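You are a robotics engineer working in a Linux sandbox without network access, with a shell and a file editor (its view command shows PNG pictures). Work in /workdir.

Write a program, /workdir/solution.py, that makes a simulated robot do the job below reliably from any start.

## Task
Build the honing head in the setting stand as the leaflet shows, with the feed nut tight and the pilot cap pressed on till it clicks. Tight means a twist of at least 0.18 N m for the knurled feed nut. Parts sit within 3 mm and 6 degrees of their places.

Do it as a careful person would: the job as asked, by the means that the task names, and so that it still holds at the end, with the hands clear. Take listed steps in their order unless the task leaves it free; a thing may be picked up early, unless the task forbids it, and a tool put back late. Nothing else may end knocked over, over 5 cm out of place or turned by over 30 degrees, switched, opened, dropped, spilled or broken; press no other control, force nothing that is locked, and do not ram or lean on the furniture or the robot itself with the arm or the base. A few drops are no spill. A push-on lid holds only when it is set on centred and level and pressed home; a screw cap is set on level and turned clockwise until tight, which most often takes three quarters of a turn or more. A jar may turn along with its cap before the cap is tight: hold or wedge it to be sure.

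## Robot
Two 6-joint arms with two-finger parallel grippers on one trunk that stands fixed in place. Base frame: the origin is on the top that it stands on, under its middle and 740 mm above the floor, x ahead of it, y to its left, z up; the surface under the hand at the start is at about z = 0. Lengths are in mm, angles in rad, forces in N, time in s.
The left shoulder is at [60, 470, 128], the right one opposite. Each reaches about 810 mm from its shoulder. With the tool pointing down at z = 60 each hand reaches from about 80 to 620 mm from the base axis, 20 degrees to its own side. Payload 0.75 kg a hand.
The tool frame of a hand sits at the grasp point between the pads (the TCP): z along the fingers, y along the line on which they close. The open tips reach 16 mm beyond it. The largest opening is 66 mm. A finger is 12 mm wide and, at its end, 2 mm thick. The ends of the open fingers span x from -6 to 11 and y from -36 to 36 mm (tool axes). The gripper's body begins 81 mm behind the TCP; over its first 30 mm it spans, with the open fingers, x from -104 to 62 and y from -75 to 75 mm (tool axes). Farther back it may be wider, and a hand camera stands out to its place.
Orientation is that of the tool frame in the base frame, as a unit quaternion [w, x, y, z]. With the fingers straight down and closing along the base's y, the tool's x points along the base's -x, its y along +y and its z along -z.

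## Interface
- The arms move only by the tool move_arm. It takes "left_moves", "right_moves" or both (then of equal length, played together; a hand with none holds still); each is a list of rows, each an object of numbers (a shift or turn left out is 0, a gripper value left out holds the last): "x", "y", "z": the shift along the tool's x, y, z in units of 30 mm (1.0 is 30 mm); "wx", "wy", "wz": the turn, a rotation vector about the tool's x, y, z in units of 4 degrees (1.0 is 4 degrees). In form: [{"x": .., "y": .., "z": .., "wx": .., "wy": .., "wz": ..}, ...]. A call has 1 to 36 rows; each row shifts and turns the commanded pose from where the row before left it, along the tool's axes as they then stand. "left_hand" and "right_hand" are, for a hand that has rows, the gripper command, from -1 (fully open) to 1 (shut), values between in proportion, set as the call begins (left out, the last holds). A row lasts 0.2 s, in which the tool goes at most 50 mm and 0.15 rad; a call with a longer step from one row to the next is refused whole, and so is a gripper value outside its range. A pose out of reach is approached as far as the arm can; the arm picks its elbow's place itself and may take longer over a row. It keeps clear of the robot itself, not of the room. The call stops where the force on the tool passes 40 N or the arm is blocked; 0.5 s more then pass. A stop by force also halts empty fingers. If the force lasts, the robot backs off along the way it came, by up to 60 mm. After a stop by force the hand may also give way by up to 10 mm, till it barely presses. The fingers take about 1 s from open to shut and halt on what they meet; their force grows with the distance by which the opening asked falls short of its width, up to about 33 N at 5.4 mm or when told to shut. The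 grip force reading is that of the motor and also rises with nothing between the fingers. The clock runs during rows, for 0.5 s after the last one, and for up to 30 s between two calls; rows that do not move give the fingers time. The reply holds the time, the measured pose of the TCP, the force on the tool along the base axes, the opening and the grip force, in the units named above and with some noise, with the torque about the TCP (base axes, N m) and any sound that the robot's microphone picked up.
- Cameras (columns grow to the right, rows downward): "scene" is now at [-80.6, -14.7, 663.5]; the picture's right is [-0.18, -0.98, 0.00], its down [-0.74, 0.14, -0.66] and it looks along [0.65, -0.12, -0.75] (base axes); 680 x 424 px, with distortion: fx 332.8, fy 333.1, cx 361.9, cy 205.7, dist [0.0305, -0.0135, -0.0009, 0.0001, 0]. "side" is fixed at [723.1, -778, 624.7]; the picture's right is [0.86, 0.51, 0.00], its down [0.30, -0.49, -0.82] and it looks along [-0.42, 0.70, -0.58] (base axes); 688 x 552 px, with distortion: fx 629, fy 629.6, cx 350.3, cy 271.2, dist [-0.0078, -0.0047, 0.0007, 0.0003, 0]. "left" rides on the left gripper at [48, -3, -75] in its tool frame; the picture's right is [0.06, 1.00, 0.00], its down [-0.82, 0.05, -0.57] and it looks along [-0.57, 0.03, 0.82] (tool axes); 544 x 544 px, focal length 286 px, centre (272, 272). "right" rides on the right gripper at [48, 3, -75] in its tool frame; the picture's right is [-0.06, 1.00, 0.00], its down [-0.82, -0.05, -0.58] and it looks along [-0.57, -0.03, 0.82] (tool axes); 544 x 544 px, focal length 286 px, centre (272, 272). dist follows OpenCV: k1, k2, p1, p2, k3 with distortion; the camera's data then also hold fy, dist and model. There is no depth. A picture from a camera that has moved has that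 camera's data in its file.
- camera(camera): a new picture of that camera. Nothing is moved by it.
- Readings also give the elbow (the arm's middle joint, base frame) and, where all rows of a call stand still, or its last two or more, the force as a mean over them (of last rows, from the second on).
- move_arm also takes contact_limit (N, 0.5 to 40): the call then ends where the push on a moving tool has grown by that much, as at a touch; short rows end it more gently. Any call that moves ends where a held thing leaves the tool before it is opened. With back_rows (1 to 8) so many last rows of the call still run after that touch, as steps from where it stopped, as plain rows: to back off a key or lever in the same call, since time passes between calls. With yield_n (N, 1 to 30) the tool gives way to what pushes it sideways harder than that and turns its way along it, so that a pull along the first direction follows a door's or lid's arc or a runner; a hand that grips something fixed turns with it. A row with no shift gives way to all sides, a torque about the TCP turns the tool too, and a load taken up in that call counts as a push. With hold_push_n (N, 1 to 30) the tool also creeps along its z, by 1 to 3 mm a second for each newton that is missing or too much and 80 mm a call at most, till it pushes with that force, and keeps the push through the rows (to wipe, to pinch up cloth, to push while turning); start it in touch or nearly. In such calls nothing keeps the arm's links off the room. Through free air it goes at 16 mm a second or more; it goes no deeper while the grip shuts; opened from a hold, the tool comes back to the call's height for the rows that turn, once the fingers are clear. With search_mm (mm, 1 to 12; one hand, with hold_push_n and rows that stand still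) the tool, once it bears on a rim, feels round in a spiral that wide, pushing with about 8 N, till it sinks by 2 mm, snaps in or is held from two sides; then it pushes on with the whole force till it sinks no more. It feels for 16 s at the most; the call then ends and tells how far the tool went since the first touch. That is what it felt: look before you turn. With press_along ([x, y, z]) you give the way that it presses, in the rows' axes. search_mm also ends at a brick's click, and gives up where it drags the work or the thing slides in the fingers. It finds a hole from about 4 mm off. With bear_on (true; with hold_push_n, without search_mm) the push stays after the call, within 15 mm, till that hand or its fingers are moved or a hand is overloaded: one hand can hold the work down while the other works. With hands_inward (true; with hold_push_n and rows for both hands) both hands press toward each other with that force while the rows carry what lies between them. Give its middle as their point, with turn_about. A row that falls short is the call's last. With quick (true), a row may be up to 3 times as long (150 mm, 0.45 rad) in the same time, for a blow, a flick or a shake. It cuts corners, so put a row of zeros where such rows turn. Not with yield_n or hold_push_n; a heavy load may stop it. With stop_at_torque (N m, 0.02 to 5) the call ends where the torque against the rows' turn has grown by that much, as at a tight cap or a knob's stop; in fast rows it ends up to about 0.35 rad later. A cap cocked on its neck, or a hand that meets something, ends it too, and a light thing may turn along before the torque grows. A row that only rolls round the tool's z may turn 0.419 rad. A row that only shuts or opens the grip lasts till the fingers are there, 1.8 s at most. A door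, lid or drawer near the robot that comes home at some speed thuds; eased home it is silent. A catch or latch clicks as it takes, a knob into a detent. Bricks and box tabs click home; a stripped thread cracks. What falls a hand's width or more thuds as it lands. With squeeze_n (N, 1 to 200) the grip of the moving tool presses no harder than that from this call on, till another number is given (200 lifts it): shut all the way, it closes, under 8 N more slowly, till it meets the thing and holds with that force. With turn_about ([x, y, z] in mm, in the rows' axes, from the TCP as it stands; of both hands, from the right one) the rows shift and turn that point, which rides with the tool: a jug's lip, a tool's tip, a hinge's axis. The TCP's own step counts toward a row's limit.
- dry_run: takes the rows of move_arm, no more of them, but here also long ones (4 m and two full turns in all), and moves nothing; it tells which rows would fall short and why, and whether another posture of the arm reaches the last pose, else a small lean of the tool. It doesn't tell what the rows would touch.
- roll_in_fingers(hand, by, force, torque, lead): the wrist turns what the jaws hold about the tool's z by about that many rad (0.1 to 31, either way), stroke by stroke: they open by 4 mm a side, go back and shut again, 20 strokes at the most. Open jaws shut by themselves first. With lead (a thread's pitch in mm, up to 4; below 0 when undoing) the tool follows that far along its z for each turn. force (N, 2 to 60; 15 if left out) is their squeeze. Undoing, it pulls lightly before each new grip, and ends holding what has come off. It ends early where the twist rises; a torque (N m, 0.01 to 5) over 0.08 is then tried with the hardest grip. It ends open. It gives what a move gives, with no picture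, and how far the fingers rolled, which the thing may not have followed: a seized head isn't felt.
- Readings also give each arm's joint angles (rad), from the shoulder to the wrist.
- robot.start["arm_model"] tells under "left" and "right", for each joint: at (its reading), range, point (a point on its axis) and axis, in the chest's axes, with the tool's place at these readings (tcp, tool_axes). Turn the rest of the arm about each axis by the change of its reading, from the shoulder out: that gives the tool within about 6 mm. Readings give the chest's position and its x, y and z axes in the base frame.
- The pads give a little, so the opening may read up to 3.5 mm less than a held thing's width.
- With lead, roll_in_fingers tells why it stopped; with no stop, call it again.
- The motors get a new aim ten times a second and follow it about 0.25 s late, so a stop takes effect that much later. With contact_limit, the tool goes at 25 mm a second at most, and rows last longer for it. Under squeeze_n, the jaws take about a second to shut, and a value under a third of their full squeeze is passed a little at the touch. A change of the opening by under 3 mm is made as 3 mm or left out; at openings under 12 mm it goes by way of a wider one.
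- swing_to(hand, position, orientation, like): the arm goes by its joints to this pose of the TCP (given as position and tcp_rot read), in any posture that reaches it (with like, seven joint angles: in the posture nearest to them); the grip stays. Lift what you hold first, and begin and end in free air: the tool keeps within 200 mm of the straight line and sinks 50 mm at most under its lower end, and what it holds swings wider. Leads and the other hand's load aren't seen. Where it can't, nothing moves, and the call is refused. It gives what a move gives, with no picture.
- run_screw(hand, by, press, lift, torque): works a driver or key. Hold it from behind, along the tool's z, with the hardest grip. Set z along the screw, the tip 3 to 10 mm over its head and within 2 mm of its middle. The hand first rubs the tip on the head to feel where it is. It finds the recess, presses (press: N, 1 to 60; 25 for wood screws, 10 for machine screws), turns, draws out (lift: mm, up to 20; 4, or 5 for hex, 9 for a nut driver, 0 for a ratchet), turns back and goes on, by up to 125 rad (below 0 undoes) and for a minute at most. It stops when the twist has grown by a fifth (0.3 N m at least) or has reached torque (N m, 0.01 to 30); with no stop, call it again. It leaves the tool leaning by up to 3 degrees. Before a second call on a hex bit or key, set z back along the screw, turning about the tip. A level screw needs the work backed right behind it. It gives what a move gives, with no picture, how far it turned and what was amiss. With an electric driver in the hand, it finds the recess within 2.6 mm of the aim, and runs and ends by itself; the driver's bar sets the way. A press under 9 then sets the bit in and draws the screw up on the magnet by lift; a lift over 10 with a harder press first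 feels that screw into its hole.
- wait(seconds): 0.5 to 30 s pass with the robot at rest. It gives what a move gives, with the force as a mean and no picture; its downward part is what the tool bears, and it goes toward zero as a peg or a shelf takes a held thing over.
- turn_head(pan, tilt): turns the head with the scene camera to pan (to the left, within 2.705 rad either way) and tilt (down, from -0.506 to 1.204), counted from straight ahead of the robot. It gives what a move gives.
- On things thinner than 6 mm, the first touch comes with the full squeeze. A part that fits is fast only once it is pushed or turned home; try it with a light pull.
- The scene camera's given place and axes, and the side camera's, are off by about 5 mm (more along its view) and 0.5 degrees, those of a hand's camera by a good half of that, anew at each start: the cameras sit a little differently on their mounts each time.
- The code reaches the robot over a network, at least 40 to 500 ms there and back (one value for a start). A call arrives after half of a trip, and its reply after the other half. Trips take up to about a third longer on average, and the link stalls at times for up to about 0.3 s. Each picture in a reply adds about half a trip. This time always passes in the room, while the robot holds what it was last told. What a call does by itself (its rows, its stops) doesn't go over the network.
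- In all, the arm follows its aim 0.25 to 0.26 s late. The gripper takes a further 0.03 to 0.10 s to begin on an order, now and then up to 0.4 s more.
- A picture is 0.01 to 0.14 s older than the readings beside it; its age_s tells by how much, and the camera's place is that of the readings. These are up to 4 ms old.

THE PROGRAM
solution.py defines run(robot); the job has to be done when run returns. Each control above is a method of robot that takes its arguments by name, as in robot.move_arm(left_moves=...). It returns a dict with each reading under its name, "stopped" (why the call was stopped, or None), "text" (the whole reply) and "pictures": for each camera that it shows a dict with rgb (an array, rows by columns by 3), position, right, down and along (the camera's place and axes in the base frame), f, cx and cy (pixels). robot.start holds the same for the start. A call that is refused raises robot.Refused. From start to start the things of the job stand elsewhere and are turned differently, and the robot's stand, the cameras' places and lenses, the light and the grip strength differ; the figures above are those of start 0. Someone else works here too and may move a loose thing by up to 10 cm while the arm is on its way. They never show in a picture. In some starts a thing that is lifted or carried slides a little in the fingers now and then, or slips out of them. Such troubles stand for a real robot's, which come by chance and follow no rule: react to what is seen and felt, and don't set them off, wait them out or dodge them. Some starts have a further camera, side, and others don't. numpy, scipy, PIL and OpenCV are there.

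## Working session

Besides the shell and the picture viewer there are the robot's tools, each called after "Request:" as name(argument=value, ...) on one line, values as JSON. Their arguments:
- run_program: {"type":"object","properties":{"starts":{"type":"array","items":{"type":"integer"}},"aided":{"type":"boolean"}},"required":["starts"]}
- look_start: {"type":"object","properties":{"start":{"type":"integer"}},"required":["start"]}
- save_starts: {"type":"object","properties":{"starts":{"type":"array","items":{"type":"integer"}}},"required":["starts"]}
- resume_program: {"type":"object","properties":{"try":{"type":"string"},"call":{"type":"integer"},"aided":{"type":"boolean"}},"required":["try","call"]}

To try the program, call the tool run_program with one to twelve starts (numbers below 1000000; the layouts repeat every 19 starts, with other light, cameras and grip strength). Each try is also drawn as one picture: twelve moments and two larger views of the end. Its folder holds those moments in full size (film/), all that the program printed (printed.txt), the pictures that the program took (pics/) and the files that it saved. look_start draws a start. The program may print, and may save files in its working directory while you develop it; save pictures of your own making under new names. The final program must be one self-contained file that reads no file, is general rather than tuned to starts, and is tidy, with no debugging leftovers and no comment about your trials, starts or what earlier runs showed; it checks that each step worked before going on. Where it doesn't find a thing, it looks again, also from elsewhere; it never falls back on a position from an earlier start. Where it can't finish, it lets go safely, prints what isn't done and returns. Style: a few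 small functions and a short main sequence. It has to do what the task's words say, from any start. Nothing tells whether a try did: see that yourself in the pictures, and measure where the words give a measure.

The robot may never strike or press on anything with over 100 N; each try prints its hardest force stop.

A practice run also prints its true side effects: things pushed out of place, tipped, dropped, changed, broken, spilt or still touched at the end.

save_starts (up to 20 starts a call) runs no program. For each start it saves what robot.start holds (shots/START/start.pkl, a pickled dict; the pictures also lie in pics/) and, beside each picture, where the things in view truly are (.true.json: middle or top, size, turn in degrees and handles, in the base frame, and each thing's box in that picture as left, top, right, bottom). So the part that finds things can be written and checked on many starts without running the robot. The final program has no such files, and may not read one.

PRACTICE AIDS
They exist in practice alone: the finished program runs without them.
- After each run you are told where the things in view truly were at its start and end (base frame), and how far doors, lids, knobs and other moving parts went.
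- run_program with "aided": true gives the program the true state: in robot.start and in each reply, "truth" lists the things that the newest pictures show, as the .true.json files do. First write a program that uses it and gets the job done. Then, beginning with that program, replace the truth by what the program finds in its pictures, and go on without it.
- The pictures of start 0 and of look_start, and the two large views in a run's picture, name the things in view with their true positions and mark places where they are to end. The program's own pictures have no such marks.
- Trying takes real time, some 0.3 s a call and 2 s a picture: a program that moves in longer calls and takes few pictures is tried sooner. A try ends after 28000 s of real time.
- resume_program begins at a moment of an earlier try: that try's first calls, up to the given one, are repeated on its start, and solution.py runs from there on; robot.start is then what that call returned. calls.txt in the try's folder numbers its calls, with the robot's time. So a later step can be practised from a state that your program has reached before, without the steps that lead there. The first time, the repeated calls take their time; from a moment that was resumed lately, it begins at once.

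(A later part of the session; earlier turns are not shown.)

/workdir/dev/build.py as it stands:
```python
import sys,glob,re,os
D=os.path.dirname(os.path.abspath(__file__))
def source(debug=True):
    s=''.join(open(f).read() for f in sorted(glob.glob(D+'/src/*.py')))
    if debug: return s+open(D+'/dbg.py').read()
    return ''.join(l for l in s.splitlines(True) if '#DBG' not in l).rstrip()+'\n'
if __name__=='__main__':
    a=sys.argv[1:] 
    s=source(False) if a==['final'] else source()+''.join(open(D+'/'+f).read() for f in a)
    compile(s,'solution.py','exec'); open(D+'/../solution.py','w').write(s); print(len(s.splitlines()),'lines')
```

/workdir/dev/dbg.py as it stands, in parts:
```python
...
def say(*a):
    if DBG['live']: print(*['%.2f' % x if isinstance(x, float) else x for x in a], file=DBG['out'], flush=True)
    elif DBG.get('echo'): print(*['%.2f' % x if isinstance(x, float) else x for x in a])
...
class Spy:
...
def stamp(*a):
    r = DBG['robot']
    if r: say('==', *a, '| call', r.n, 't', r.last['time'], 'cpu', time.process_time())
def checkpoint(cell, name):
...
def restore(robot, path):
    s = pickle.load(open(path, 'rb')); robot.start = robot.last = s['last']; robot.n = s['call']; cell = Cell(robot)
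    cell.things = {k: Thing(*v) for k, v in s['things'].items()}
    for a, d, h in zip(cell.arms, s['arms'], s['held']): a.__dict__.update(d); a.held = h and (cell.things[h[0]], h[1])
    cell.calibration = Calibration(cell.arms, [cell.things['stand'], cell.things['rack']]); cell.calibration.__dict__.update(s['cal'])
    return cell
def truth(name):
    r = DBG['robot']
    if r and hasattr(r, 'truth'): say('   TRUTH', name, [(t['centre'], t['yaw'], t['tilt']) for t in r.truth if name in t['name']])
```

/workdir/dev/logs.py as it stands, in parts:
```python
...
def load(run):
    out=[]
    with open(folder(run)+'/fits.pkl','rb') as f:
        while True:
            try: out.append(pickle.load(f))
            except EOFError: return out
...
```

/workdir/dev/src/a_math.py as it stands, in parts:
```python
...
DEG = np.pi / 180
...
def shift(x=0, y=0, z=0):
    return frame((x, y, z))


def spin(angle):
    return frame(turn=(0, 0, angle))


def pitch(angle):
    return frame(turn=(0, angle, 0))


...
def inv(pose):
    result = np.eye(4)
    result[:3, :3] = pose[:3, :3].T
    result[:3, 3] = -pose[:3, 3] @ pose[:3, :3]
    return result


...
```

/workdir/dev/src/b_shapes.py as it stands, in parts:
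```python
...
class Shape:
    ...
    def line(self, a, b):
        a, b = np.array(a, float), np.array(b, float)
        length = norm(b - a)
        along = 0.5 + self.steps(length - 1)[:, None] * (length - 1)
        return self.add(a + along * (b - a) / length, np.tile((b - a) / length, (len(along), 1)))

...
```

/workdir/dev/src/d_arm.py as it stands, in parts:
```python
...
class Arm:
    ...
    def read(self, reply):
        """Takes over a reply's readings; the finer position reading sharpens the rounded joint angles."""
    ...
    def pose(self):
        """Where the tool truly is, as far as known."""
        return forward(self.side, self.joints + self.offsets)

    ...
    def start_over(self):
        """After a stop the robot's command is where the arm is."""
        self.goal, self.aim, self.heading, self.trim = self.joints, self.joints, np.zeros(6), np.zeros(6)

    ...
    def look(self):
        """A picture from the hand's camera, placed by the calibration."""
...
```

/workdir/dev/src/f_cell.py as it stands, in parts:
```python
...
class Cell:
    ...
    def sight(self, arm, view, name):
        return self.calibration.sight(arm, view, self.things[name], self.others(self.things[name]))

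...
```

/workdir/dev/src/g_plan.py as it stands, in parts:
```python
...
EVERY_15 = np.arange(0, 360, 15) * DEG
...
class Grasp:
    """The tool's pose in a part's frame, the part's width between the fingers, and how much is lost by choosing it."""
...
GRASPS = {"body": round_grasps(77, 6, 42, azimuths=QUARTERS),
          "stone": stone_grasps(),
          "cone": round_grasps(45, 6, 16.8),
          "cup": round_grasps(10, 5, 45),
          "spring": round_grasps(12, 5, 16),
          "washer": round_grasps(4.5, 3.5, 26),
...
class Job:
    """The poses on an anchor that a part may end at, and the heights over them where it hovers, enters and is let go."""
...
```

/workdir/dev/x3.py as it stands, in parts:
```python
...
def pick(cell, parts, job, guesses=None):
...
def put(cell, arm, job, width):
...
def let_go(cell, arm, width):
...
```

View /workdir/start0/pics/000_scene.png

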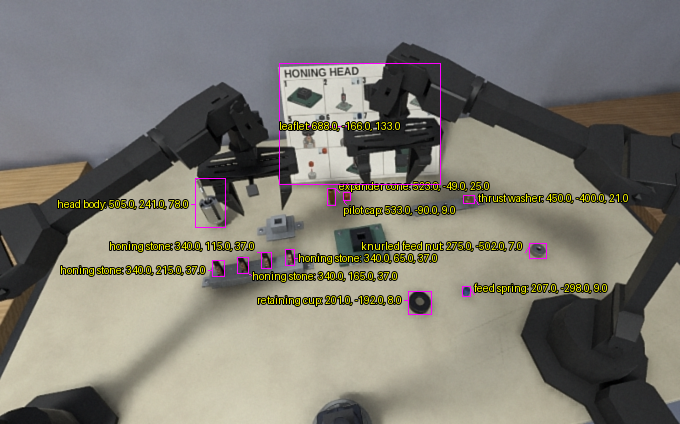

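```bash
cd /workdir; cat layouts.txt | head -80; python3 -c "
import json; d=json.load(open('shots/16/pics/'+[f for f in __import__('os').listdir('shots/16/pics') if 'scene' in f and 'true' in f][0])); print(d)" | head -c 3000; ls runs; tail -60 runs/014_start16/log.txt
```

```text
--- 0 ['scene', 'right', 'left', 'side'] [342.0, 86.3, 221.8] [322.7, -143.8, 263.8] [-0.183, 0.846] [-0.0, -0.2, 127.9] (424, 680, 3) 332.8 [-80.6 -14.7 663.5] (544, 544, 3) 285.7
    expander cone [523.0, -49.0, 25.0] [17.0, 17.0, 50.0] -18.0 0
    feed spring [207.0, -298.0, 9.0] [16.0, 16.0, 18.0] 45.0 0
    head body [505.0, 241.0, 78.0] [42.0, 42.0, 156.0] 127.0 0
    honing stone [340.0, 65.0, 37.0] [12.0, 12.0, 62.0] 180.0 0
    honing stone [340.0, 115.0, 37.0] [12.0, 12.0, 62.0] 180.0 0
    honing stone [340.0, 165.0, 37.0] [12.0, 12.0, 62.0] 180.0 0
    honing stone [340.0, 215.0, 37.0] [12.0, 12.0, 62.0] 180.0 0
    knurled feed nut [275.0, -502.0, 7.0] [32.0, 32.0, 14.0] 81.0 0
    leaflet [688.0, -166.0, 133.0] [420.0, 193.0, 265.0] -96.0 0
    pilot cap [533.0, -90.0, 9.0] [18.0, 18.0, 18.0] 147.0 0
    retaining cup [201.0, -192.0, 8.0] [45.0, 45.0, 16.0] 164.0 0
    thrust washer [450.0, -400.0, 21.0] [26.0, 26.0, 6.0] -90.0 0
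--- 1 ['scene', 'right', 'left', 'side'] [396.6, 468.6, 276.7] [324.0, -416.2, 282.9] [-0.236, 0.937] [0.1, -0.0, 128.0] (424, 680, 3) 312.1 [-86.6 -17.6 656.4] (544, 544, 3) 285.7
    expander cone [235.0, -248.0, 25.0] [17.0, 17.0, 50.0] 168.0 0
    feed spring [443.0, -166.0, 9.0] [16.0, 16.0, 18.0] -167.0 0
    head body [193.0, 107.0, 78.0] [42.0, 42.0, 156.0] 30.0 0
    honing stone [240.0, 65.0, 37.0] [12.0, 12.0, 62.0] 180.0 0
    honing stone [240.0, 115.0, 37.0] [12.0, 12.0, 62.0] 180.0 0
    honing stone [240.0, 165.0, 37.0] [12.0, 12.0, 62.0] 180.0 0
    honing stone [240.0, 215.0, 37.0] [12.0, 12.0, 62.0] 180.0 0
    knurled feed nut [380.0, -31.0, 7.0] [32.0, 32.0, 14.0] 164.0 0
    pilot cap [308.0, -214.0, 9.0] [18.0, 18.0, 18.0] -18.0 0
    retaining cup [203.0, -517.0, 8.0] [45.0, 45.0, 16.0] -85.0 0
    thrust washer [350.0, -400.0, 21.0] [26.0, 26.0, 6.0] -90.0 0
--- 2 ['scene', 'right', 'left', 'side'] [349.3, 45.0, 220.8] [347.4, -231.8, 223.1] [-0.148, 1.065] [0.1, -0.2, 128.0] (424, 680, 3) 316.4 [-93.5 -10.  647.4] (544, 544, 3) 285.7
    expander cone [78.0, -70.0, 25.0] [17.0, 17.0, 50.0] -31.0 0
    feed spring [225.0, -166.0, 9.0] [16.0, 16.0, 18.0] 53.0 0
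    head body [126.0, 300.0, 78.0] [42.0, 42.0, 156.0] -11.0 0
    honing stone [190.0, 115.0, 37.0] [12.0, 12.0, 62.0] 180.0 0
    honing stone [190.0, 165.0, 37.0] [12.0, 12.0, 62.0] 180.0 0
    honing stone [190.0, 215.0, 37.0] [12.0, 12.0, 62.0] 180.0 0
    honing stone [190.0, 265.0, 37.0] [12.0, 12.0, 62.0] 180.0 0
    knurled feed nut [357.0, -282.0, 7.0] [32.0, 32.0, 14.0] -20.0 0
    leaflet [528.0, -55.0, 133.0] [420.0, 193.0, 265.0] -85.0 0
    pilot cap [4.0, -237.0, 9.0] [18.0, 18.0, 18.0] 8.0 0
    retaining cup [188.0, -344.0, 8.0] [45.0, 45.0, 16.0] -163.0 0
    thrust washer [300.0, -350.0, 21.0] [26.0, 26.0, 6.0] -90.0 0
--- 3 ['scene', 'right', 'left', 'side'] [394.0, 469.2, 201.9] [342.6, -453.2, 313.0] [-0.36, 1.066] [-0.0, -0.1, 128.1] (424, 680, 3) 352.7 [-97.2 -23.7 647.2] (544, 544, 3) 285.7
    expander cone [198.0, -90.0, 25.0] [17.0, 17.0, 50.0] 9.0 0
    feed spring [185.0, -411.0, 9.0] [16.0, 16.0, 18.0] 163.0 0
    head body [315.0, 79.0, 78.0] [42.0, 42.0, 156.0] -14.0 0
    honing stone [240.0, 15.0, 37.0] [12.0, 12.0, 62.0] -180.0 0
    honing stone [240.0, 65.0, 37.0] [12.0, 12.0, 62.0] -180.0 0
    honing stone [240.0, 115.0, 37.0] [12.0, 12.0, 62.0] -180.0 0
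    honing stone [240.0, 165.0, 37.0] [12.0, 12.0, 62.0] -180.0 0
    knurled feed nut [192.0, -148.0, 7.0] [32.0, 32.0, 14.0] 176.0 0
    leaflet [554.0, -248.0, 133.0] [420.0, 193.0, 265.0] -91.0 0
    pilot cap [285.0, -461.0, 9.0] [18.0, 18.0, 18.0] 17.0 0
    retaining cup [309.0, -52.0, 8.0] [45.0, 45.0, 16.0] 174.0 0
    thrust washer [350.0, -450.0, 21.0] [26.0, 26.0, 6.0] -90.0 0
--- 4 ['scene', 'right', 'left', 'side'] [337.8, 104.9, 247.8] [395.3, -469.0, 240.9] [-0.304, 1.201] [0.1, 0.0, 128.0] (424, 680, 3) 279.5 [-105.4  -17.1  638.8] (544, 544, 3) 285.7
    expander cone [49.0, -351.0, 25.0] [17.0, 17.0, 50.0] -1.0 0
    feed spring [161.0, -79.0, 9.0] [16.0, 16.0, 18.0] 65.0 0
    head body [96.0, -14.0, 78.0] [42.0, 42.0, 156.0] -129.0 0
    honing stone [190.0, 115.0, 37.0] [12.0, 12.0, 62.0] 180.0 0
    honing stone [190.0, 165.0, 37.0] [12.0, 12.0, 62.0] 180.0 0
    honing stone [190.0, 215.0, 37.0] [12.0, 12.0, 62.0] 180.0 0
    honing stone [190.0, 265.0, 37.0] [12.0, 12.0, 62.0] 180.0 0
    knurled feed nut [233.0, -373.0, 7.0] [32.0, 32.0, 14.0] 135.0 0
    leaflet [483.0, -57.0, 133.0] [420.0, 193.0, 265.0] -87.0 0
    pilot cap [154.0, -150.0, 9.0] [18.0, 18.0, 18.0] 46.0 0
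    retaining cup [292.0, 27.0, 8.0] [45.0, 45.0, 16.0] -114.0 0
    thrust washer [300.0, -350.0, 21.0] [26.0, 26.0, 6.0] -90.0 0
--- 5 ['scene', 'right', 'left', 'side'] [341.9, 86.6, 220.8] [348.1, -230.5, 223.4] [0.019, 1.093] [0.2, -0.0, 127.9] (424, 680, 3) 327.0 [-94.8   1.3 645.4] (544, 544, 3) 285.7
    expander cone [366.0, -74.0, 25.0] [17.0, 17.0, 50.0] 166.0 0
    feed spring [364.0, -35.0, 9.0] [16.0, 16.0, 18.0] 174.0 0
    head body [307.0, -78.0, 78.0] [42.0, 42.0, 156.0] -124.0 0
    honing stone [190.0, 115.0, 37.0] [12.0, 12.0, 62.0] 180.0 0
    honing stone [190.0, 165.0, 37.0] [12.0, 12.0, 62.0] 180.0 0
    honing stone [190.0, 215.0, 37.0] [12.0, 12.0, 62.0] 180.0 0
    honing stone [190.0, 265.0, 37.0] [12.0, 12.0, 62.0] 180.0 0
    knurled feed nut [41.0, -217.0, 7.0] [32.0, 32.0, 14.0] -67.0 0
    leaflet [539.0, -82.0, 133.0] [420.0, 193.0, 265.0] -95.0 0
    pilot cap [372.0, -196.0, 9.0] [18.0, 18.0, 18.0] -164.0 0
    retaining cup [101.0, -150.0, 8.0] [45.0, 45.0, 16.0] 19.0 0
    thrust washer [301.0, -290.0, 16.0] [26.0, 26.0, 6.0] -90.0 37
--- 6 ['scene', 'right', 'left', 'side'] [287.7, -1.1, 220.0] [385.4, -362.8, 264.5] [-0.284, 1.056] [0.2, -0.1, 127.9] (424, 680, 3) 331.3 [-94.9 -19.1 647.8] (544, 544, 3) 285.7
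    expander cone [361.0, -22.0, 25.0] [17.0, 17.0, 50.0] 8.0 0
    feed spring [469.0, -240.0, 9.0] [16.0, 16.0, 18.0] -51.0 0
{'time_s': 0.0, 'things': [{'name': 'head body', 'centre': [433.0, 20.0, 78.0], 'size': [42.0, 42.0, 156.0], 'yaw': 67.0, 'tilt': 0, 'foot_top_z': [0.0, 156.0], 'box': [342, 111, 358, 156]}, {'name': 'honing stone', 'centre': [240.0, 265.0, 37.0], 'size': [12.0, 12.0, 62.0], 'yaw': -180.0, 'tilt': 0, 'foot_top_z': [6.0, 68.0], 'box': [245, 197, 256, 210]}, {'name': 'honing stone', 'centre': [240.0, 215.0, 37.0], 'size': [12.0, 12.0, 62.0], 'yaw': -180.0, 'tilt': 0, 'foot_top_z': [6.0, 68.0], 'box': [266, 196, 276, 209]}, {'name': 'honing stone', 'centre': [240.0, 165.0, 37.0], 'size': [12.0, 12.0, 62.0], 'yaw': -180.0, 'tilt': 0, 'foot_top_z': [6.0, 68.0], 'box': [287, 196, 295, 209]}, {'name': 'honing stone', 'centre': [240.0, 115.0, 37.0], 'size': [12.0, 12.0, 62.0], 'yaw': -180.0, 'tilt': 0, 'foot_top_z': [6.0, 68.0], 'box': [308, 196, 315, 209]}, {'name': 'expander cone', 'centre': [268.0, -346.0, 25.0], 'size': [17.0, 17.0, 50.0], 'yaw': 142.0, 'tilt': 0, 'foot_top_z': [0.0, 50.0], 'box': [485, 188, 499, 203]}, {'name': 'retaining cup', 'centre': [243.0, -151.0, 8.0], 'size': [45.0, 45.0, 16.0], 'yaw': 123.0, 'tilt': 0, 'foot_top_z': [0.0, 16.0], 'box': [407, 199, 425, 217]}, {'name': 'feed spring', 'centre': [178.0, -56.0, 9.0], 'size': [16.0, 16.0, 18.0], 'yaw': 172.0, 'tilt': 0, 'foot_top_z': [0.0, 18.0], 'box': [377, 227, 383, 235]}, {'name': 'thrust washer', 'centre': [353.0, -334.0, 16.0], 'size': [26.0, 26.0, 6.0], 'yaw': -94.0, 'tilt': 36, 'foot_top_z': [5.0, 27.0], 'box': [474, 167, 484, 175]}, {'name': 'knurled feed nut', 'centre': [207.0, -242.0, 7.0], 'size': [32.0, 32.0, 14.0], 'yaw': 16.0, 'tilt': 0, 'foot_top_z': [0.0, 14.0],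 'box': [447, 213, 460, 227]}, {'name': 'pilot cap', 'centre': [398.0, -227.0, 9.0], 'size': [18.0, 18.0, 18.0], 'yaw': -76.0, 'tilt': 0, 'foot_top_z': [0.0, 18.0], 'box': [433, 156, 441, 164]}, {'name': 'leaflet', 'centre': [595.0, -31.0, 133.0], 'size': [420.0, 193.0, 265.0], 'yaw': -93.0, 'tilt': 0, 'foot_top_z': [0.0, 265.0], 'box': [290, 12, 456, 138]}]}
002_start2
003_start7
004_start18
005_start6
005_start7
006_start6
007_start0
007_start12
008_start0
009_start12
009_start16
009_start18
009_start8
010_start0
010_start19
010_start38
010_start57
010_start76
010_start95
011_start16
012_start16
013_start16
014_start16
   glide [-1.11 -0.25 -3.54] [-1.8, -5.1, -0.8]
   glide [-0.6  -0.45 -3.44] [-0.2, 0.4, 0.2]
   glide [ 0.65  1.52 -4.2 ] [2.1, 6.0, 2.3]
   glide [ 0.22  0.75 -4.18] [3.3, 7.7, 0.9]
   TRUTH washer [([269.0, -52.0, 174.0], -113.0, 2)]
   glide [0.06 0.03 2.09] [3.5, 9.8, 2.3]
   z 33 foot over body [  0.24   0.23 157.09]
   glide [0.52 0.26 5.22] [4.4, 10.5, 4.7]
   z 28 foot over body [  0.69   0.44 155.21]
   fit #17 washer 0.59 124 [-0.21 -0.    0.47] [ 0.01 -0.5   0.  ]
   inhand 0.59 [ 0.34  0.08 -0.49] [ 0.12 -0.48  0.  ]
   TRUTH washer [([269.0, -52.0, 174.0], -113.0, 3)]
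   >> 395 move_arm heard: thud
   grip 34 33.90 0.10
   TRUTH washer [([255.0, -117.0, 11.0], 169.0, 134)]
   TRUTH washer [([255.0, -117.0, 11.0], 169.0, 134)]
   fit #19 washer 0.10 139 [-0.48  0.75 -4.57] [-0.06 -0.05 -0.  ]
   seated [ -0.23   0.57 151.1 ]
== washer placed | call 398 t 511.00 cpu 6.65
   grasp right nut [ 207. -242.    0.] 2.96 [ 0.  0. -1.] 32
   grip 46 45.60 0.00
   travel right 12 2 [ 1.   -0.12  2.29  0.01  1.   -0.13]
   fit #20 nut 0.28 183 [ 6.47 -2.58 -1.12] [-0.06  0.02 -0.27]
   glide [-0.45 -0.58 -1.96] [0.3, 1.0, 2.3]
   glide [-0.57  0.44 -0.31] [0.2, 0.8, 3.3]
   glide [-0.76 -0.15 -0.1 ] [0.5, 1.1, 2.3]
   grip 0 31.20 25.80
   fit #22 nut 0.45 172 [-0.21  0.19 -1.19] [ 0.34 -0.64  0.13]
   inhand 0.45 [0.23 0.34 1.2 ] [ 0.21 -0.69 -0.13]
   fit #23 nut 0.55 170 [ 0.1   0.03 -0.45] [-1.75  2.   -0.02]
   inhand 0.55 [-0.98 -0.11  0.42] [-0.16  2.65  0.03]
== nut picked | call 409 t 525.20 cpu 7.75
   travel right 12 2 [ 1.1   0.36  1.14  0.    1.64 -0.01]
   fit #24 nut 0.54 171 [-0.2  -0.19  0.22] [ 0.84 -0.8   0.  ]
   inhand 0.54 [ 0.66 -0.01 -0.2 ] [-0.03 -1.16 -0.  ]
   fit #24 stand 0.63 327 [0.18 0.28 0.23] [ 0.03 -0.03 -0.01]
   sight stand 0.11
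   fit #24 body 0.00 0 [0. 0. 0.] [0. 0. 0.]
   body in stand [-1.59 -1.21 15.9 ] [ 0.33 -0.28  0.09]
   glide [-0.4  -1.11 -4.89] [0.6, 0.8, 2.1]
   fit #25 nut 0.54 173 [-0.04 -0.02  0.09] [ 0.27 -0.19  0.01]
   inhand 0.54 [ 0.15 -0.   -0.09] [-0.06 -0.33 -0.01]
   fit #25 stand 0.64 310 [ 0.06  0.05 -0.16] [-0.01  0.01  0.01]
   sight stand 0.04
   fit #25 body 0.00 0 [0. 0. 0.] [0. 0. 0.]
   body in stand [-1.6  -1.22 15.9 ] [ 0.33 -0.28  0.09]
   glide [-0.81  0.89 -3.15] [0.5, -0.3, 0.7]
   glide [-1.13  0.25 -3.76] [-1.9, -4.3, -1.4]
   glide [-0.13  0.13 -3.94] [0.7, 1.8, 0.7]
   glide [-0.2   0.57 -4.05] [1.4, 4.1, 0.6]
   glide [-0.56 -0.14 -4.07] [0.5, 1.7, -0.9]
   TRUTH nut [([268.0, -53.0, 179.0], 15.0, 1)]
   glide [-0.25  0.57 -0.19] [5.3, 9.2, 1.7]
   z 27 foot over body [ -0.11   0.73 154.8 ]
   glide [0.28 1.09 4.1 ] [4.8, 9.3, 4.8]
   z 22 foot over body [  0.42   1.23 154.09]
   fit #26 nut 0.55 173 [-0.03  0.    0.15] [ 0.16 -0.34  0.01]
   inhand 0.55 [ 0.14  0.07 -0.15] [ 0.13 -0.35 -0.01]
   TRUTH nut [([268.0, -52.0, 177.0], 15.0, 2)]
== nut placed | call 421 t 539.50 cpu 9.13
```

```bash
cd /workdir; cat dev/x1.py; grep -v "travel\|   fit" runs/012_start16/log.txt | head -150
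```

```text
def in_hand(cell, arm, cov):
    part, T = arm.held
    view = cell.look(arm); view.blockers.pop()
    fit = locate(view, part.at(view.tool @ T), cov, cell.others())
    new = inv(view.tool) @ fit.pose
    d = untwist(new @ inv(T)); say('   inhand', float(fit.score), d[:3], d[3:] / DEG)
    if fit.score > 0.25: arm.held = (part, new)
    return view
def hand_cov(T, k=1): return carry_over(spread(1.5*k, 0.6, 1.5*k, 1.5, 3*k, 1.5), inv(shift(*TIP)) @ T)
def pick(cell, parts, job):
    arm, part, grasp = best_grasp(cell, parts, job)
    arm.grip(wide_for(grasp))
    cell.travel(arm, arm.joints_for(part.pose @ grasp.tool @ shift(z=-BACK_OFF)))
    view = cell.look(arm)
    if part.kind == 'stone': cell.sight(arm, view, 'rack'); part.pose[:2, 3] = min((apply(cell.things['rack'].pose, (0, y, 6)) for y in POCKETS), key=lambda p: norm(p - part.pose[:3, 3]))[:2]
    cov = (spread(1, 1, 0.3, 1, 1, 2) if part.kind == 'stone' else spread(5, 5, 0.3, 0.2, 0.2, 3)) + carry_over(view.doubt, inv(view.pose) @ part.pose)
    fit = locate(view, part, cov, cell.others(part))
    if part.kind not in ('stone', 'body'): fit.pose[:3, :3] = part.pose[:3, :3]
    part.pose = fit.pose
    tool = part.pose @ grasp.tool
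    arm.line(tool @ shift(z=-18)); arm.settle(tool @ shift(z=-18), 1.5)
    arm.line(tool, 9); arm.settle(tool, 0.8)
    cell.look(arm)
    arm.grip(0)
    arm.held = (part, inv(arm.pose) @ part.pose)
    in_hand(cell, arm, hand_cov(arm.held[1]))
    arm.line(shift(z=55) @ arm.pose, 12)
    in_hand(cell, arm, hand_cov(arm.held[1]))
    return arm, part, grasp
def see_body(cell, arm, view, k=1):
    body = cell.things['body']
    cov = spread(0.5*k, 0.5*k, 0.5, 0.5*k, 0.5*k, 1*k) + carry_over(view.doubt, inv(view.pose) @ body.pose)
    fit = locate(view, body, cov, cell.others(body))
    d = untwist(inv(cell.things['stand'].pose) @ fit.pose); say('   body in stand', d[:3], d[3:] / DEG)
    return fit
def truth(cell, name):
    say('   TRUTH', [(t['centre'], t['yaw'], t['tilt']) for t in cell.robot.truth if name in t['name']])
def lower(cell, arm, goal, heights, step=3):
    for z in heights:
        arm.line(shift(z=z) @ goal @ inv(arm.held[1]), step)
        d = untwist(inv(goal) @ arm.pose @ arm.held[1])
        say('   lower', z, d[:3], d[3:] / DEG, arm.reply[arm.side + '_ft_force'])
        if d[2] > z + 5: return False
    return True
def let_go(cell, arm, width):
    part, T = arm.held; part.pose = arm.pose @ T
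    arm.grip(width + 5); arm.held = None
    arm.line(arm.pose @ shift(z=-BACK_OFF), 12)
def run(robot):
    robot = Spy(robot); cell = Cell(robot); T = cell.things
    fill_from_truth(cell, robot.start['truth'], robot.start['pictures']['scene'])
    left, right = cell.arms
    for arm in cell.arms: arm.calibrate_camera()
    cell.calibration = Calibration(cell.arms, [T['stand'], T['rack']])
    cell.calibrate(right, ['stand'] * 3); stamp('right done')
    cell.calibrate(left, ['stand', 'rack', 'rack']); stamp('left done')
    seat = T['stand'].pose @ shift(z=14)
    job = Job([seat @ spin(a) for a in QUARTERS], (45, 20, 0))
    arm, body, grasp = pick(cell, [T['body']], job); stamp('body picked'); truth(cell, 'body')
    goal = best_place(cell, arm, body, inv(arm.held[1]), 42, job)[1]
    cell.travel(arm, arm.joints_for(shift(z=45) @ goal @ inv(arm.held[1])))
    view = in_hand(cell, arm, hand_cov(arm.held[1])); view.blockers.append(body.at(view.tool @ arm.held[1])); cell.sight(arm, view, 'stand')
    goal = min((T['stand'].pose @ shift(z=14) @ spin(a) for a in QUARTERS), key=lambda g: norm(untwist(inv(g) @ goal)))
    arm.line(shift(z=30) @ goal @ inv(arm.held[1]), 8); arm.settle(shift(z=30) @ goal @ inv(arm.held[1]), 0.5, arm.held[1][:3, 3])
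    in_hand(cell, arm, hand_cov(arm.held[1])); truth(cell, 'body')
    lower(cell, arm, goal, (25, 20, 12, 4, -1, -3), 4)
    in_hand(cell, arm, hand_cov(arm.held[1])); truth(cell, 'body')
    let_go(cell, arm, 48); body.pose = goal
    view = cell.look(arm); cell.sight(arm, view, 'stand'); body.pose = see_body(cell, arm, view).pose; truth(cell, 'body'); stamp('body placed')
    stones = [T['stone %d' % i] for i in range(4)]; slots = list(QUARTERS)
    while stones:
        job = Job([body.pose @ spin(a) @ shift(17.6, 0, 32.5) for a in slots], (66, 45, 25, 12))
        arm, stone, grasp = pick(cell, stones, job); stamp('stone picked'); stones.remove(stone)
        goal = best_place(cell, arm, stone, grasp.tool, grasp.width, job)[1]
        a = slots.pop([g is goal for g in job.goals].index(True))
        cell.travel(arm, arm.joints_for(shift(z=68) @ goal @ inv(arm.held[1])))
        for z in (58, 56):
            view = in_hand(cell, arm, hand_cov(arm.held[1], 0.3)); view.blockers.append(stone.at(view.tool @ arm.held[1])); cell.sight(arm, view, 'stand')
            goal = see_body(cell, arm, view).pose @ spin(a) @ shift(17.6, 0, 32.5)
            arm.settle(shift(z=z) @ goal @ inv(arm.held[1]), 0.3, arm.held[1][:3, 3], 8)
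        cell.look(arm); stamp('over slot')
        ok = lower(cell, arm, goal, (53, 50, 47, 44, 35, 25, 12))
        in_hand(cell, arm, hand_cov(arm.held[1])); truth(cell, 'stone')
        if not ok: return
        let_go(cell, arm, grasp.width); stone.pose = goal
        view = cell.look(arm); see_body(cell, arm, view); truth(cell, 'stone'); truth(cell, 'body'); stamp('stone placed')
   grip 66 65.90 0.00
parked [ 0.16 -0.44  1.7  -0.01  1.75  0.16]
parked [ 0.14 -0.45  1.71  0.01  1.75  0.15]
mount left 0.83 [ 49.88  -4.21 -77.03]
mount right 0.83 [ 47.69   0.15 -76.32]
   sight stand 2.11
   sight stand 1.29
   sight stand 0.61
== right done | call 254 t 332.40 cpu 1.77
```

```bash
cd /workdir; grep -v "travel" runs/011_start16/log.txt | cut -c1-150 | head -230
```

```text
   grip 66 65.90 0.00
parked [ 0.16 -0.44  1.7  -0.01  1.75  0.16]
parked [ 0.14 -0.45  1.71  0.01  1.75  0.15]
   fit #1 fingers 0.82 192 [-2.    1.35  1.85] [ 0.1  -0.09  0.08]
mount left 0.82 [ 49.87  -4.19 -77.04]
   fit #2 fingers 0.83 192 [-0.59  2.62  0.82] [ 0.02  0.01 -0.12]
mount right 0.83 [ 47.69   0.15 -76.32]
   fit #3 stand 0.62 326 [ 0.71 -9.54 -2.16] [-1.66  1.03  3.79]
   sight stand 2.16
   fit #4 stand 0.63 290 [ 0.25 -0.01 -0.98] [-0.4  -0.63 -0.22]
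   sight stand 1.06
   fit #5 stand 0.69 299 [-0.35 -0.48 -0.69] [0.11 0.29 0.19]
   sight stand 0.60
== right done | call 254 t 332.20 cpu 2.20
```

```bash
cd /workdir; ls -la runs/01[1-4]_start16 runs/009_start16; wc -l runs/*/log.txt; grep -v "travel" runs/009_start16/log.txt | cut -c1-150 | head -150
```

```text
runs/009_start16:
total 18720
drwxr-xr-x  4 agent agent     4096 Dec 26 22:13 .
drwxr-xr-x 25 agent agent     4096 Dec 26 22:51 ..
-rw-r--r--  1 agent agent     4815 Jan  1  1970 calls.txt
drwxr-xr-x  2 agent agent     4096 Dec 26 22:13 film
-rw-r--r--  1 agent agent  1340275 Jan  1  1970 film.png
-rw-r--r--  1 agent agent 17712836 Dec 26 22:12 fits.pkl
-rw-r--r--  1 agent agent    16780 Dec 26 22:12 log.txt
drwxr-xr-x  2 agent agent     4096 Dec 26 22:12 pics
-rw-r--r--  1 agent agent        0 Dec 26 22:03 printed.txt
-rw-r--r--  1 agent agent    53569 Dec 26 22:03 solution.py

runs/011_start16:
total 3368
drwxr-xr-x  4 agent agent    4096 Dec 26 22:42 .
drwxr-xr-x 25 agent agent    4096 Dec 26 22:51 ..
-rw-r--r--  1 agent agent    5038 Jan  1  1970 calls.txt
-rw-r--r--  1 agent agent   19538 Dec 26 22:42 cp_right_done.pkl
drwxr-xr-x  2 agent agent    4096 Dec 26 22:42 film
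-rw-r--r--  1 agent agent 1357288 Jan  1  1970 film.png
-rw-r--r--  1 agent agent 1977813 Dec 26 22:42 fits.pkl
-rw-r--r--  1 agent agent     796 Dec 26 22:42 log.txt
drwxr-xr-x  2 agent agent    4096 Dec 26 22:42 pics
-rw-r--r--  1 agent agent     723 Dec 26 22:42 printed.txt
-rw-r--r--  1 agent agent   55953 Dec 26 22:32 solution.py

runs/012_start16:
total 2940
drwxr-xr-x  4 agent agent    4096 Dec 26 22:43 .
drwxr-xr-x 25 agent agent    4096 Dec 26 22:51 ..
-rw-r--r--  1 agent agent    5038 Jan  1  1970 calls.txt
-rw-r--r--  1 agent agent   19535 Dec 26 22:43 cp_right_done.pkl
drwxr-xr-x  2 agent agent    4096 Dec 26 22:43 film
-rw-r--r--  1 agent agent  914211 Jan  1  1970 film.png
-rw-r--r--  1 agent agent 1979718 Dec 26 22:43 fits.pkl
-rw-r--r--  1 agent agent     796 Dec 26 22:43 log.txt
drwxr-xr-x  2 agent agent    4096 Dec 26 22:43 pics
-rw-r--r--  1 agent agent     723 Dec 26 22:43 printed.txt
-rw-r--r--  1 agent agent   55954 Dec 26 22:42 solution.py

runs/013_start16:
total 10196
drwxr-xr-x  4 agent agent    4096 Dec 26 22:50 .
drwxr-xr-x 25 agent agent    4096 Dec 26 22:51 ..
-rw-r--r--  1 agent agent    7031 Jan  1  1970 calls.txt
-rw-r--r--  1 agent agent   19572 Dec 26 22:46 cp_cone_placed.pkl
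-rw-r--r--  1 agent agent   19570 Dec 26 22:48 cp_cup_placed.pkl
drwxr-xr-x  2 agent agent    4096 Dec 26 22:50 film
-rw-r--r--  1 agent agent 1118899 Jan  1  1970 film.png
-rw-r--r--  1 agent agent 9176118 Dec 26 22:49 fits.pkl
-rw-r--r--  1 agent agent    7981 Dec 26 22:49 log.txt
drwxr-xr-x  2 agent agent    4096 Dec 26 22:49 pics
-rw-r--r--  1 agent agent     862 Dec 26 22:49 printed.txt
-rw-r--r--  1 agent agent   55146 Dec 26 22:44 solution.py

runs/014_start16:
total 11808
drwxr-xr-x  4 agent agent     4096 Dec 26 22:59 .
drwxr-xr-x 25 agent agent     4096 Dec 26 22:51 ..
-rw-r--r--  1 agent agent     8457 Jan  1  1970 calls.txt
-rw-r--r--  1 agent agent    19730 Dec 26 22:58 cp_nut_placed.pkl
-rw-r--r--  1 agent agent    19574 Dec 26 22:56 cp_spring_placed.pkl
-rw-r--r--  1 agent agent    19570 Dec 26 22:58 cp_washer_placed.pkl
drwxr-xr-x  2 agent agent     4096 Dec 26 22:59 film
-rw-r--r--  1 agent agent  1254780 Jan  1  1970 film.png
-rw-r--r--  1 agent agent 10671586 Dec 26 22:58 fits.pkl
-rw-r--r--  1 agent agent     7198 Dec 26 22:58 log.txt
drwxr-xr-x  2 agent agent     4096 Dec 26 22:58 pics
-rw-r--r--  1 agent agent        0 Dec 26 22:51 printed.txt
-rw-r--r--  1 agent agent    55732 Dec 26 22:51 solution.py
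    41 runs/004_start18/log.txt
    43 runs/005_start6/log.txt
    98 runs/005_start7/log.txt
    37 runs/006_start6/log.txt
   122 runs/007_start0/log.txt
   122 runs/007_start12/log.txt
   102 runs/008_start0/log.txt
     9 runs/009_start12/log.txt
   314 runs/009_start16/log.txt
   184 runs/009_start18/log.txt
    82 runs/009_start8/log.txt
    23 runs/010_start0/log.txt
    23 runs/010_start19/log.txt
    23 runs/010_start38/log.txt
    23 runs/010_start57/log.txt
    23 runs/010_start76/log.txt
    23 runs/010_start95/log.txt
    17 runs/011_start16/log.txt
    17 runs/012_start16/log.txt
   167 runs/013_start16/log.txt
   144 runs/014_start16/log.txt
  1637 total
   drift [ 0.   -0.11  0.  ]
   fit #1 fingers 0.86 192 [-2.24  1.61  1.49] [ 0.09 -0.21  0.08]
mount left 0.86 [-1.67 -0.72 -2.54  0.21  0.12 -0.01]
   drift [ 0.22 -0.55  0.08]
   fit #2 fingers 0.86 192 [-0.47  2.55  0.49] [ 0.1  -0.04 -0.18]
mount right 0.86 [-2.55  0.09 -0.58  0.05 -0.02  0.2 ]
   drift [-0.43 -0.18 -0.08]
   fit #3 stand 0.68 465 [-1.79 -9.76 -2.5 ] [-1.46  0.96  3.76]
   sight stand 1.89
   drift [-0.02 -0.33  0.43]
   fit #4 stand 0.66 422 [ 0.74 -0.11 -1.96] [-0.6  -0.66 -0.29]
   sight stand 2.97
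   drift [ 0.4  -0.62  0.04]
   fit #5 stand 0.67 416 [-0.28 -0.35 -0.35] [0.1  0.09 0.2 ]
   sight stand 0.51
== right done | call 9 t 14.20 cpu 1.57
   drift [-0.79 -0.26  0.56]
   fit #6 stand 0.70 447 [-8.03  4.33 -1.08] [ 0.41  0.71 -1.88]
   sight stand 1.22
   drift [0.21 0.44 0.22]
   fit #7 rack 0.66 314 [ 5.79 -1.34 -0.13] [-0.31 -0.79 -0.43]
   sight rack 1.75
   drift [-0.26 -0.04  0.4 ]
   fit #8 rack 0.63 299 [ 1.54  0.04 -1.47] [-0.16 -0.66  0.09]
   sight rack 3.66
== left done | call 16 t 28.70 cpu 2.45
   grasp left body [433.  20.   0.] 0.66 [ 0.19 -0.08 -0.98] 42
   grip 56 56.20 0.10
   drift [-0.34 -0.33  0.22]
   fit #9 body 0.46 496 [ 3.41 -5.34 -1.51] [0.08 0.2  0.57]
   settle 5 [ 0.73  1.46 -0.56] [ 0.29  0.22 -0.15]
   settle 5 [-1.62 -0.33  1.89] [ 0.03 -0.09 -0.09]
   drift [-0.66 -0.36  0.44]
   grip 0 41.00 26.10
   drift [-0.16 -0.43  0.19]
   fit #11 body 0.46 494 [-0.76 -0.96 -0.38] [-0.23 -0.49 -0.26]
   inhand 0.46 [-0.5  -1.54  0.52] [-0.43 -0.23  0.36]
   drift [-0.37  0.06  0.28]
   fit #12 body 0.59 486 [-0.52 -0.81 -0.13] [-0.54  0.33 -0.2 ]
   inhand 0.59 [0.06 0.   0.13] [ 0.37 -0.53  0.13]
== body picked | call 38 t 53.80 cpu 3.11
   TRUTH [([432.0, 19.0, 123.0], 67.0, 1)]
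   drift [-0.66 -0.03  0.03]
   fit #13 body 0.62 484 [-0.03  0.41  0.33] [ 0.06 -0.02  0.02]
   inhand 0.62 [ 0.25 -0.05 -0.38] [-0.02  0.06 -0.01]
   fit #13 stand 0.69 269 [-0.47  0.43  0.83] [-0.05  0.32  0.06]
   sight stand 1.13
   settle 5 [ 0.31  0.72 -0.02] [ 0.04  0.12 -0.03]
   drift [-0.59 -0.48  0.32]
   fit #14 body 0.60 487 [ 0.06 -0.05 -0.03] [ 0.02 -0.01  0.07]
   inhand 0.60 [-0.07  0.05  0.04] [-0.02  0.01 -0.07]
   TRUTH [([271.0, -51.0, 124.0], 0.0, 0)]
   lower 25 [ 1.52 -2.32 26.98] [-0.41 -0.31  0.12] [2.7, -3.6, -3.0]
   lower 20 [-0.01 -0.63 19.36] [-0.12 -0.04 -0.01] [2.2, -4.4, -3.6]
   lower 12 [-0.1   0.81  4.81] [0.38 0.07 0.07] [0.9, -2.2, -1.8]
   lower 4 [-0.12  1.48  0.8 ] [ 0.39  0.1  -0.03] [5.1, -10.8, -5.8]
   lower -1 [-0.11  1.46  0.89] [ 0.38  0.1  -0.03] [-0.1, -1.7, -5.2]
   lower -3 [-0.03 -0.87  0.56] [-0.52  0.1   0.05] [3.3, -10.5, 1.2]
   drift [-0.52  0.05  0.14]
   fit #15 body 0.60 449 [-0.41  1.33 -0.02] [ 0.81  0.29 -0.01]
   inhand 0.60 [0.06 0.04 0.01] [ 0.28  0.81 -0.05]
   TRUTH [([270.0, -50.0, 94.0], 0.0, 0)]
   grip 53 53.00 0.10
   drift [-0.92 -0.02  1.12]
   fit #16 stand 0.71 281 [-0.13  0.31 -0.4 ] [-0.04  0.24  0.05]
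   sight stand 0.59
   fit #16 body 0.59 464 [-0.18  0.55  0.24] [0.21 0.01 0.05]
   body in stand [-0.06  0.48 14.24] [0.21 0.01 0.02]
   TRUTH [([270.0, -50.0, 94.0], 0.0, 0)]
== body placed | call 58 t 76.80 cpu 4.15
   grasp left stone [240. 115.   6.] 1.53 [ 0.71  0.   -0.71] 11.80
   grip 25.80 26.10 0.00
   drift [0.05 0.11 0.08]
   fit #17 rack 0.62 263 [ 2.5  -1.2  -0.91] [-0.49 -0.58  0.02]
   sight rack 5.34
   fit #17 stone 0.70 228 [-0.18 -0.05 -0.18] [ 0.05 -0.04  0.38]
   settle 1 [ 0.74  0.66 -0.77] [-0.04  0.09  0.03]
   settle 2 [ 0.13 -0.37 -0.66] [ 0.21  0.08 -0.06]
   drift [-0.08 -0.2   0.41]
   grip 0 10.90 25.70
   drift [-0.29 -0.09  0.24]
   fit #19 stone 0.60 196 [0.17 1.09 0.59] [ 0.12 -0.22  0.19]
   inhand 0.60 [-0.48 -0.96 -0.35] [-0.05  0.22 -0.22]
   drift [-0.06  0.03  1.12]
   fit #20 stone 0.65 312 [ 0.07 -0.06 -0.15] [-0.1  -0.24 -0.47]
   inhand 0.65 [-0.04 -0.06  0.25] [0.26 0.24 0.4 ]
== stone picked | call 71 t 94.70 cpu 5.19
   drift [-0.53 -0.12  0.51]
   fit #21 stone 0.56 312 [ 0.48  0.15 -0.07] [ 0.13 -0.42  0.43]
   inhand 0.56 [ 0.05 -0.01  0.05] [-0.22  0.41 -0.39]
   fit #21 stand 0.70 68 [ 0.12 -0.39  0.12] [-0.05 -0.01  0.01]
   fit #21 body 0.70 277 [ 0.28 -0.22  0.58] [ 0.05 -0.21 -0.1 ]
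   body in stand [-0.05  0.33 14.76] [ 0.26 -0.18  0.05]
   settle 7 [-0.28  2.75 -2.95] [ 0.04  0.44 -0.24]
   drift [-0.58  0.26  0.65]
   fit #22 stone 0.59 311 [ 0.11  0.13 -0.04] [ 0.13 -0.1   0.33]
   inhand 0.59 [0.02 0.01 0.03] [-0.15  0.1  -0.32]
   fit #22 stand 0.70 85 [-0.04 -0.55  0.26] [-0.07 -0.    0.02]
   sight stand 0.22
   fit #22 body 0.70 309 [ 0.17 -0.17  0.46] [ 0.15 -0.16 -0.09]
   body in stand [-0.16  0.39 14.62] [ 0.37 -0.14  0.06]
   settle 7 [ 1.11 -0.8   1.34] [-0.05 -0.16  0.34]
   drift [-0.73  0.02  0.59]
== over slot | call 91 t 117.70 cpu 5.98
   lower 53 [ 1.55 -0.65 52.44] [-0.29  0.01  0.  ] [0.0, 1.3, 2.4]
   lower 50 [ 1.15 -0.83 52.44] [-0.36 -0.04  0.12] [-3.1, 6.6, 2.0]
   lower 47 [-0.98  0.37 44.82] [ 0.24 -0.19 -0.29] [-1.6, 2.2, 0.1]
   lower 44 [-0.63 -0.48 44.02] [ 0.19 -0.14  0.06] [4.5, -8.1, -2.0]
   lower 35 [-0.19  0.03 38.4 ] [0.18 0.48 0.34] [0.0, -2.2, 3.9]
   lower 25 [-0.09 -0.51 25.34] [-0.33  0.09  0.1 ] [0.4, -1.2, 2.2]
   lower 12 [-0.07 -0.43 11.9 ] [-0.3   0.07  0.06] [0.6, -2.0, 2.9]
   drift [-0.56  0.03  0.16]
   fit #24 stone 0.49 173 [3.75 0.84 0.58] [ 0.81 -2.53 -0.17]
   inhand 0.49 [ 0.17  0.08 -0.99] [ 0.69  2.53 -0.48]
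   TRUTH [([240.0, 265.0, 37.0], -180.0, 0), ([240.0, 215.0, 37.0], -180.0, 0), ([240.0, 165.0, 37.0], -180.0, 0), ([270.0, -31.0, 90.0], 89.0, 1)]
   grip 16.80 16.80 0.30
   drift [-0.72  0.    0.27]
   fit #25 body 0.62 394 [0.03 0.37 0.34] [ 0.14 -0.09 -0.16]
   body in stand [-0.31  0.94 14.51] [ 0.36 -0.06 -0.01]
   TRUTH [([240.0, 265.0, 37.0], -180.0, 0), ([240.0, 215.0, 37.0], -180.0, 0), ([240.0, 165.0, 37.0], -180.0, 0), ([270.0, -32.0, 79.0], 91.0, 0)]
   TRUTH [([270.0, -50.0, 94.0], 0.0, 0)]
== stone placed | call 102 t 131.70 cpu 6.32
   grasp left stone [240. 165.   6.] 1.91 [-0.71 -0.   -0.71] 11.80
   grip 25.80 25.70 0.00
   drift [-0.52  0.78  0.55]
   fit #26 rack 0.58 331 [ 0.01  0.27 -0.68] [-0.05 -0.38  0.02]
   sight rack 0.95
   fit #26 stone 0.67 149 [ 0.13  0.08 -0.8 ] [0.05 0.04 0.18]
   settle 1 [-0.41 -0.96  0.14] [0.02 0.01 0.15]
   settle 5 [-0.11  0.14 -0.4 ] [ 0.02 -0.08 -0.17]
   drift [-0.48  0.73  0.68]
   grip 0 10.90 26.10
   drift [-0.53  0.9   0.52]
   fit #28 stone 0.73 100 [ 1.36  1.21 -0.01] [ 0.44 -0.78 -0.27]
   inhand 0.73 [-0.24  0.77  0.45] [-0.12 -0.78  0.5 ]
   drift [-0.59  0.69  0.92]
   fit #29 stone 0.82 178 [-0.21 -0.16 -0.23] [-0.33  0.87  0.16]
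   inhand 0.82 [-0.5   0.18  0.59] [ 0.11  0.88 -0.34]
== stone picked | call 119 t 153.60 cpu 7.39
   drift [-1.02  0.19  0.19]
   fit #30 stone 0.76 123 [0.05 0.11 0.05] [ 0.23 -0.07 -0.04]
   inhand 0.76 [-0.   -0.14 -0.04] [-0.13 -0.07  0.19]
   fit #30 stand 0.77 13 [ 0.96 -0.39  0.36] [-0.08 -0.16  0.05]
   fit #30 body 0.63 250 [0.82 0.2  0.68] [-0.16 -0.35 -0.17]
   body in stand [ 0.9   0.55 14.83] [ 0.06 -0.34 -0.05]
   settle 7 [-0.34  0.43  0.23] [ 0.07 -0.04  0.19]
   drift [-1.    0.07  0.37]
   fit #31 stone 0.87 151 [ 0.06 -0.03 -0.02] [-0.12 -0.04 -0.03]
   inhand 0.87 [0.01 0.11 0.04] [ 0.11 -0.04 -0.06]
   fit #31 stand 0.74 25 [ 0.69 -0.34  0.15] [-0.05 -0.08  0.09]
```

```bash
cd /workdir/dev; cat > x4a.py <<'EOF'
def see_body(cell, arm, view, k=1):
    cell.sight(arm, view, 'stand'); T = cell.things
    T['body'].pose = T['stand'].pose @ shift(z=16)
def run(robot):
    robot = Spy(robot); cell = restore(robot, '/workdir/runs/014_start16/cp_spring_placed.pkl'); T = cell.things
    left, right = cell.arms
    T['body'].pose = T['stand'].pose @ shift(z=16)
    GRASPS['nut'] = [Grasp((0, 0, 9), a, 0, 6, 32, 0) for a in EVERY_15]
    for g in GRASPS['nut']: g.tool = g.tool @ shift(x=3)
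    for name, foot, release in (('washer', 122, 3), ('nut', 128, -4)):
        job = Job(T['body'], [shift(z=foot) @ spin(a) for a in EVERY_15], 156 - foot + 25, 156 - foot, release)
        guesses = None
        if name == 'washer':
            guesses = [shift(353, -334, 16) @ spin(a) @ pitch(36 * DEG) @ shift(z=-3) for a in EVERY_15[::2]]
        left.joints_for = lambda *a: None
        arm, part, grasp = pick(cell, [T[name]], job, guesses); stamp(name + ' picked')
        put(cell, arm, job, grasp.width)
        del left.joints_for
        if name != 'nut': let_go(cell, arm, grasp.width); part.pose = T['body'].pose @ shift(z=foot)
        checkpoint(cell, name + ' placed')
    print(robot.truth)
    if (inv(T['body'].pose) @ arm.pose @ arm.held[1])[2, 3] < 145:
        arm.line(arm.pose)
        for k in range(3):
            r = arm.read(robot.roll_in_fingers(hand=arm.side, by=6.3, force=15, torque=0.3, lead=1.25))
            print(r['text']); say(arm.pose[:3, 3], arm.joints); cell.look(arm); truth('nut'); truth('washer'); truth('body')
        arm.start_over(); checkpoint(cell, 'rolled')
EOF
python3 build.py truthcell.py x3.py x4a.py
```

```text
1140 lines
```

Request:
resume_program(try="014_start16", call=368, aided=true)

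```text
start 16: the program ran to its end; ended at 540 s after 51 calls; force stops 0; side effects: head nut is still touched; picture: runs/015_start16/film.png
truly, at the start (base frame, mm): head body middle [433.0, 20.0, 78.0], turned 67.0 degrees; honing stone middle [240.0, 265.0, 37.0], turned -180.0 degrees; honing stone middle [240.0, 215.0, 37.0], turned -180.0 degrees; honing stone middle [240.0, 165.0, 37.0], turned -180.0 degrees; honing stone middle [240.0, 115.0, 37.0], turned -180.0 degrees; expander cone middle [268.0, -346.0, 25.0], turned 142.0 degrees; retaining cup middle [243.0, -151.0, 8.0], turned 123.0 degrees; feed spring middle [178.0, -56.0, 9.0], turned 172.0 degrees; thrust washer middle [353.0, -334.0, 16.0], turned -94.0 degrees; knurled feed nut middle [207.0, -242.0, 7.0], turned 16.0 degrees; pilot cap middle [398.0, -227.0, 9.0], turned -76.0 degrees; leaflet middle [595.0, -31.0, 133.0], turned -93.0 degrees
truly, at the end (base frame, mm): head body middle [270.0, -50.0, 94.0], turned 0.0 degrees; honing stone middle [287.0, -50.0, 79.0], turned 0.0 degrees; honing stone middle [252.0, -50.0, 79.0], turned 180.0 degrees; honing stone middle [270.0, -68.0, 79.0], turned -92.0 degrees; expander cone middle [270.0, -50.0, 95.0], turned 180.0 degrees; retaining cup middle [269.0, -50.0, 108.0], turned 135.0 degrees; feed spring middle [269.0, -51.0, 129.0], turned 100.0 degrees; thrust washer middle [270.0, -51.0, 141.0], turned 159.0 degrees; knurled feed nut middle [271.0, -50.0, 185.0], turned 15.0 degrees; pilot cap middle [398.0, -227.0, 9.0], turned -76.0 degrees; leaflet middle [595.0, -31.0, 133.0], turned -93.0 degrees
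[{'name': 'head body', 'centre': [270.0, -50.0, 94.0], 'size': [42.0, 42.0, 156.0], 'yaw': 0.0, 'tilt': 0, 'foot_top_z': [16.0, 172.0]}, {'name': 'honing stone', 'centre': [287.0, -50.0, 79.0], 'size': [12.0, 12.0, 62.0], 'yaw': 0.0, 'tilt': 0, 'foot_top_z': [48.0, 110.0]}, {'name': 'honing stone', 'centre': [252.0, -50.0, 79.0], 'size': [12.0, 12.0, 62.0], 'yaw': 180.0, 'tilt': 0, 'foot_top_z': [48.0, 110.0]}, {'name': 'honing stone', 'centre': [270.0, -68.0, 79.0], 'size': [12.0, 12.0, 62.0], 'yaw': -92.0, 'tilt': 0, 'foot_top_z': [48.0, 110.0]}, {'name': 'expander cone', 'centre': [270.0, -50.0, 95.0], 'size': [17.0, 17.0, 50.0], 'yaw': 180.0, 'tilt': 1, 'foot_top_z': [70.0, 120.0]}, {'name': 'retaining cup', 'centre': [269.0, -50.0, 108.0], 'size': [45.0, 45.0, 16.0], 'yaw': 135.0, 'tilt': 1, 'foot_top_z': [100.0, 116.0]}, {'name': 'feed spring', 'centre': [269.0, -51.0, 129.0], 'size': [16.0, 16.0, 18.0], 'yaw': 100.0, 'tilt': 1, 'foot_top_z': [120.0, 138.0]}, {'name': 'thrust washer', 'centre': [270.0, -51.0, 141.0], 'size': [26.0, 26.0, 6.0], 'yaw': 159.0, 'tilt': 1, 'foot_top_z': [138.0, 144.0]}, {'name': 'knurled feed nut', 'centre': [271.0, -50.0, 185.0], 'size': [32.0, 32.0, 14.0], 'yaw': 15.0, 'tilt': 2, 'foot_top_z': [177.0, 193.0]}, {'name': 'pilot cap', 'centre': [398.0, -227.0, 9.0], 'size': [18.0, 18.0, 18.0], 'yaw': -76.0, 'tilt': 0, 'foot_top_z': [0.0, 18.0]}, {'name': 'leaflet', 'centre': [595.0, -31.0, 133.0], 'size': [420.0, 193.0, 265.0], 'yaw': -93.0, 'tilt': 0, 'foot_top_z': [0.0, 265.0]}]
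```

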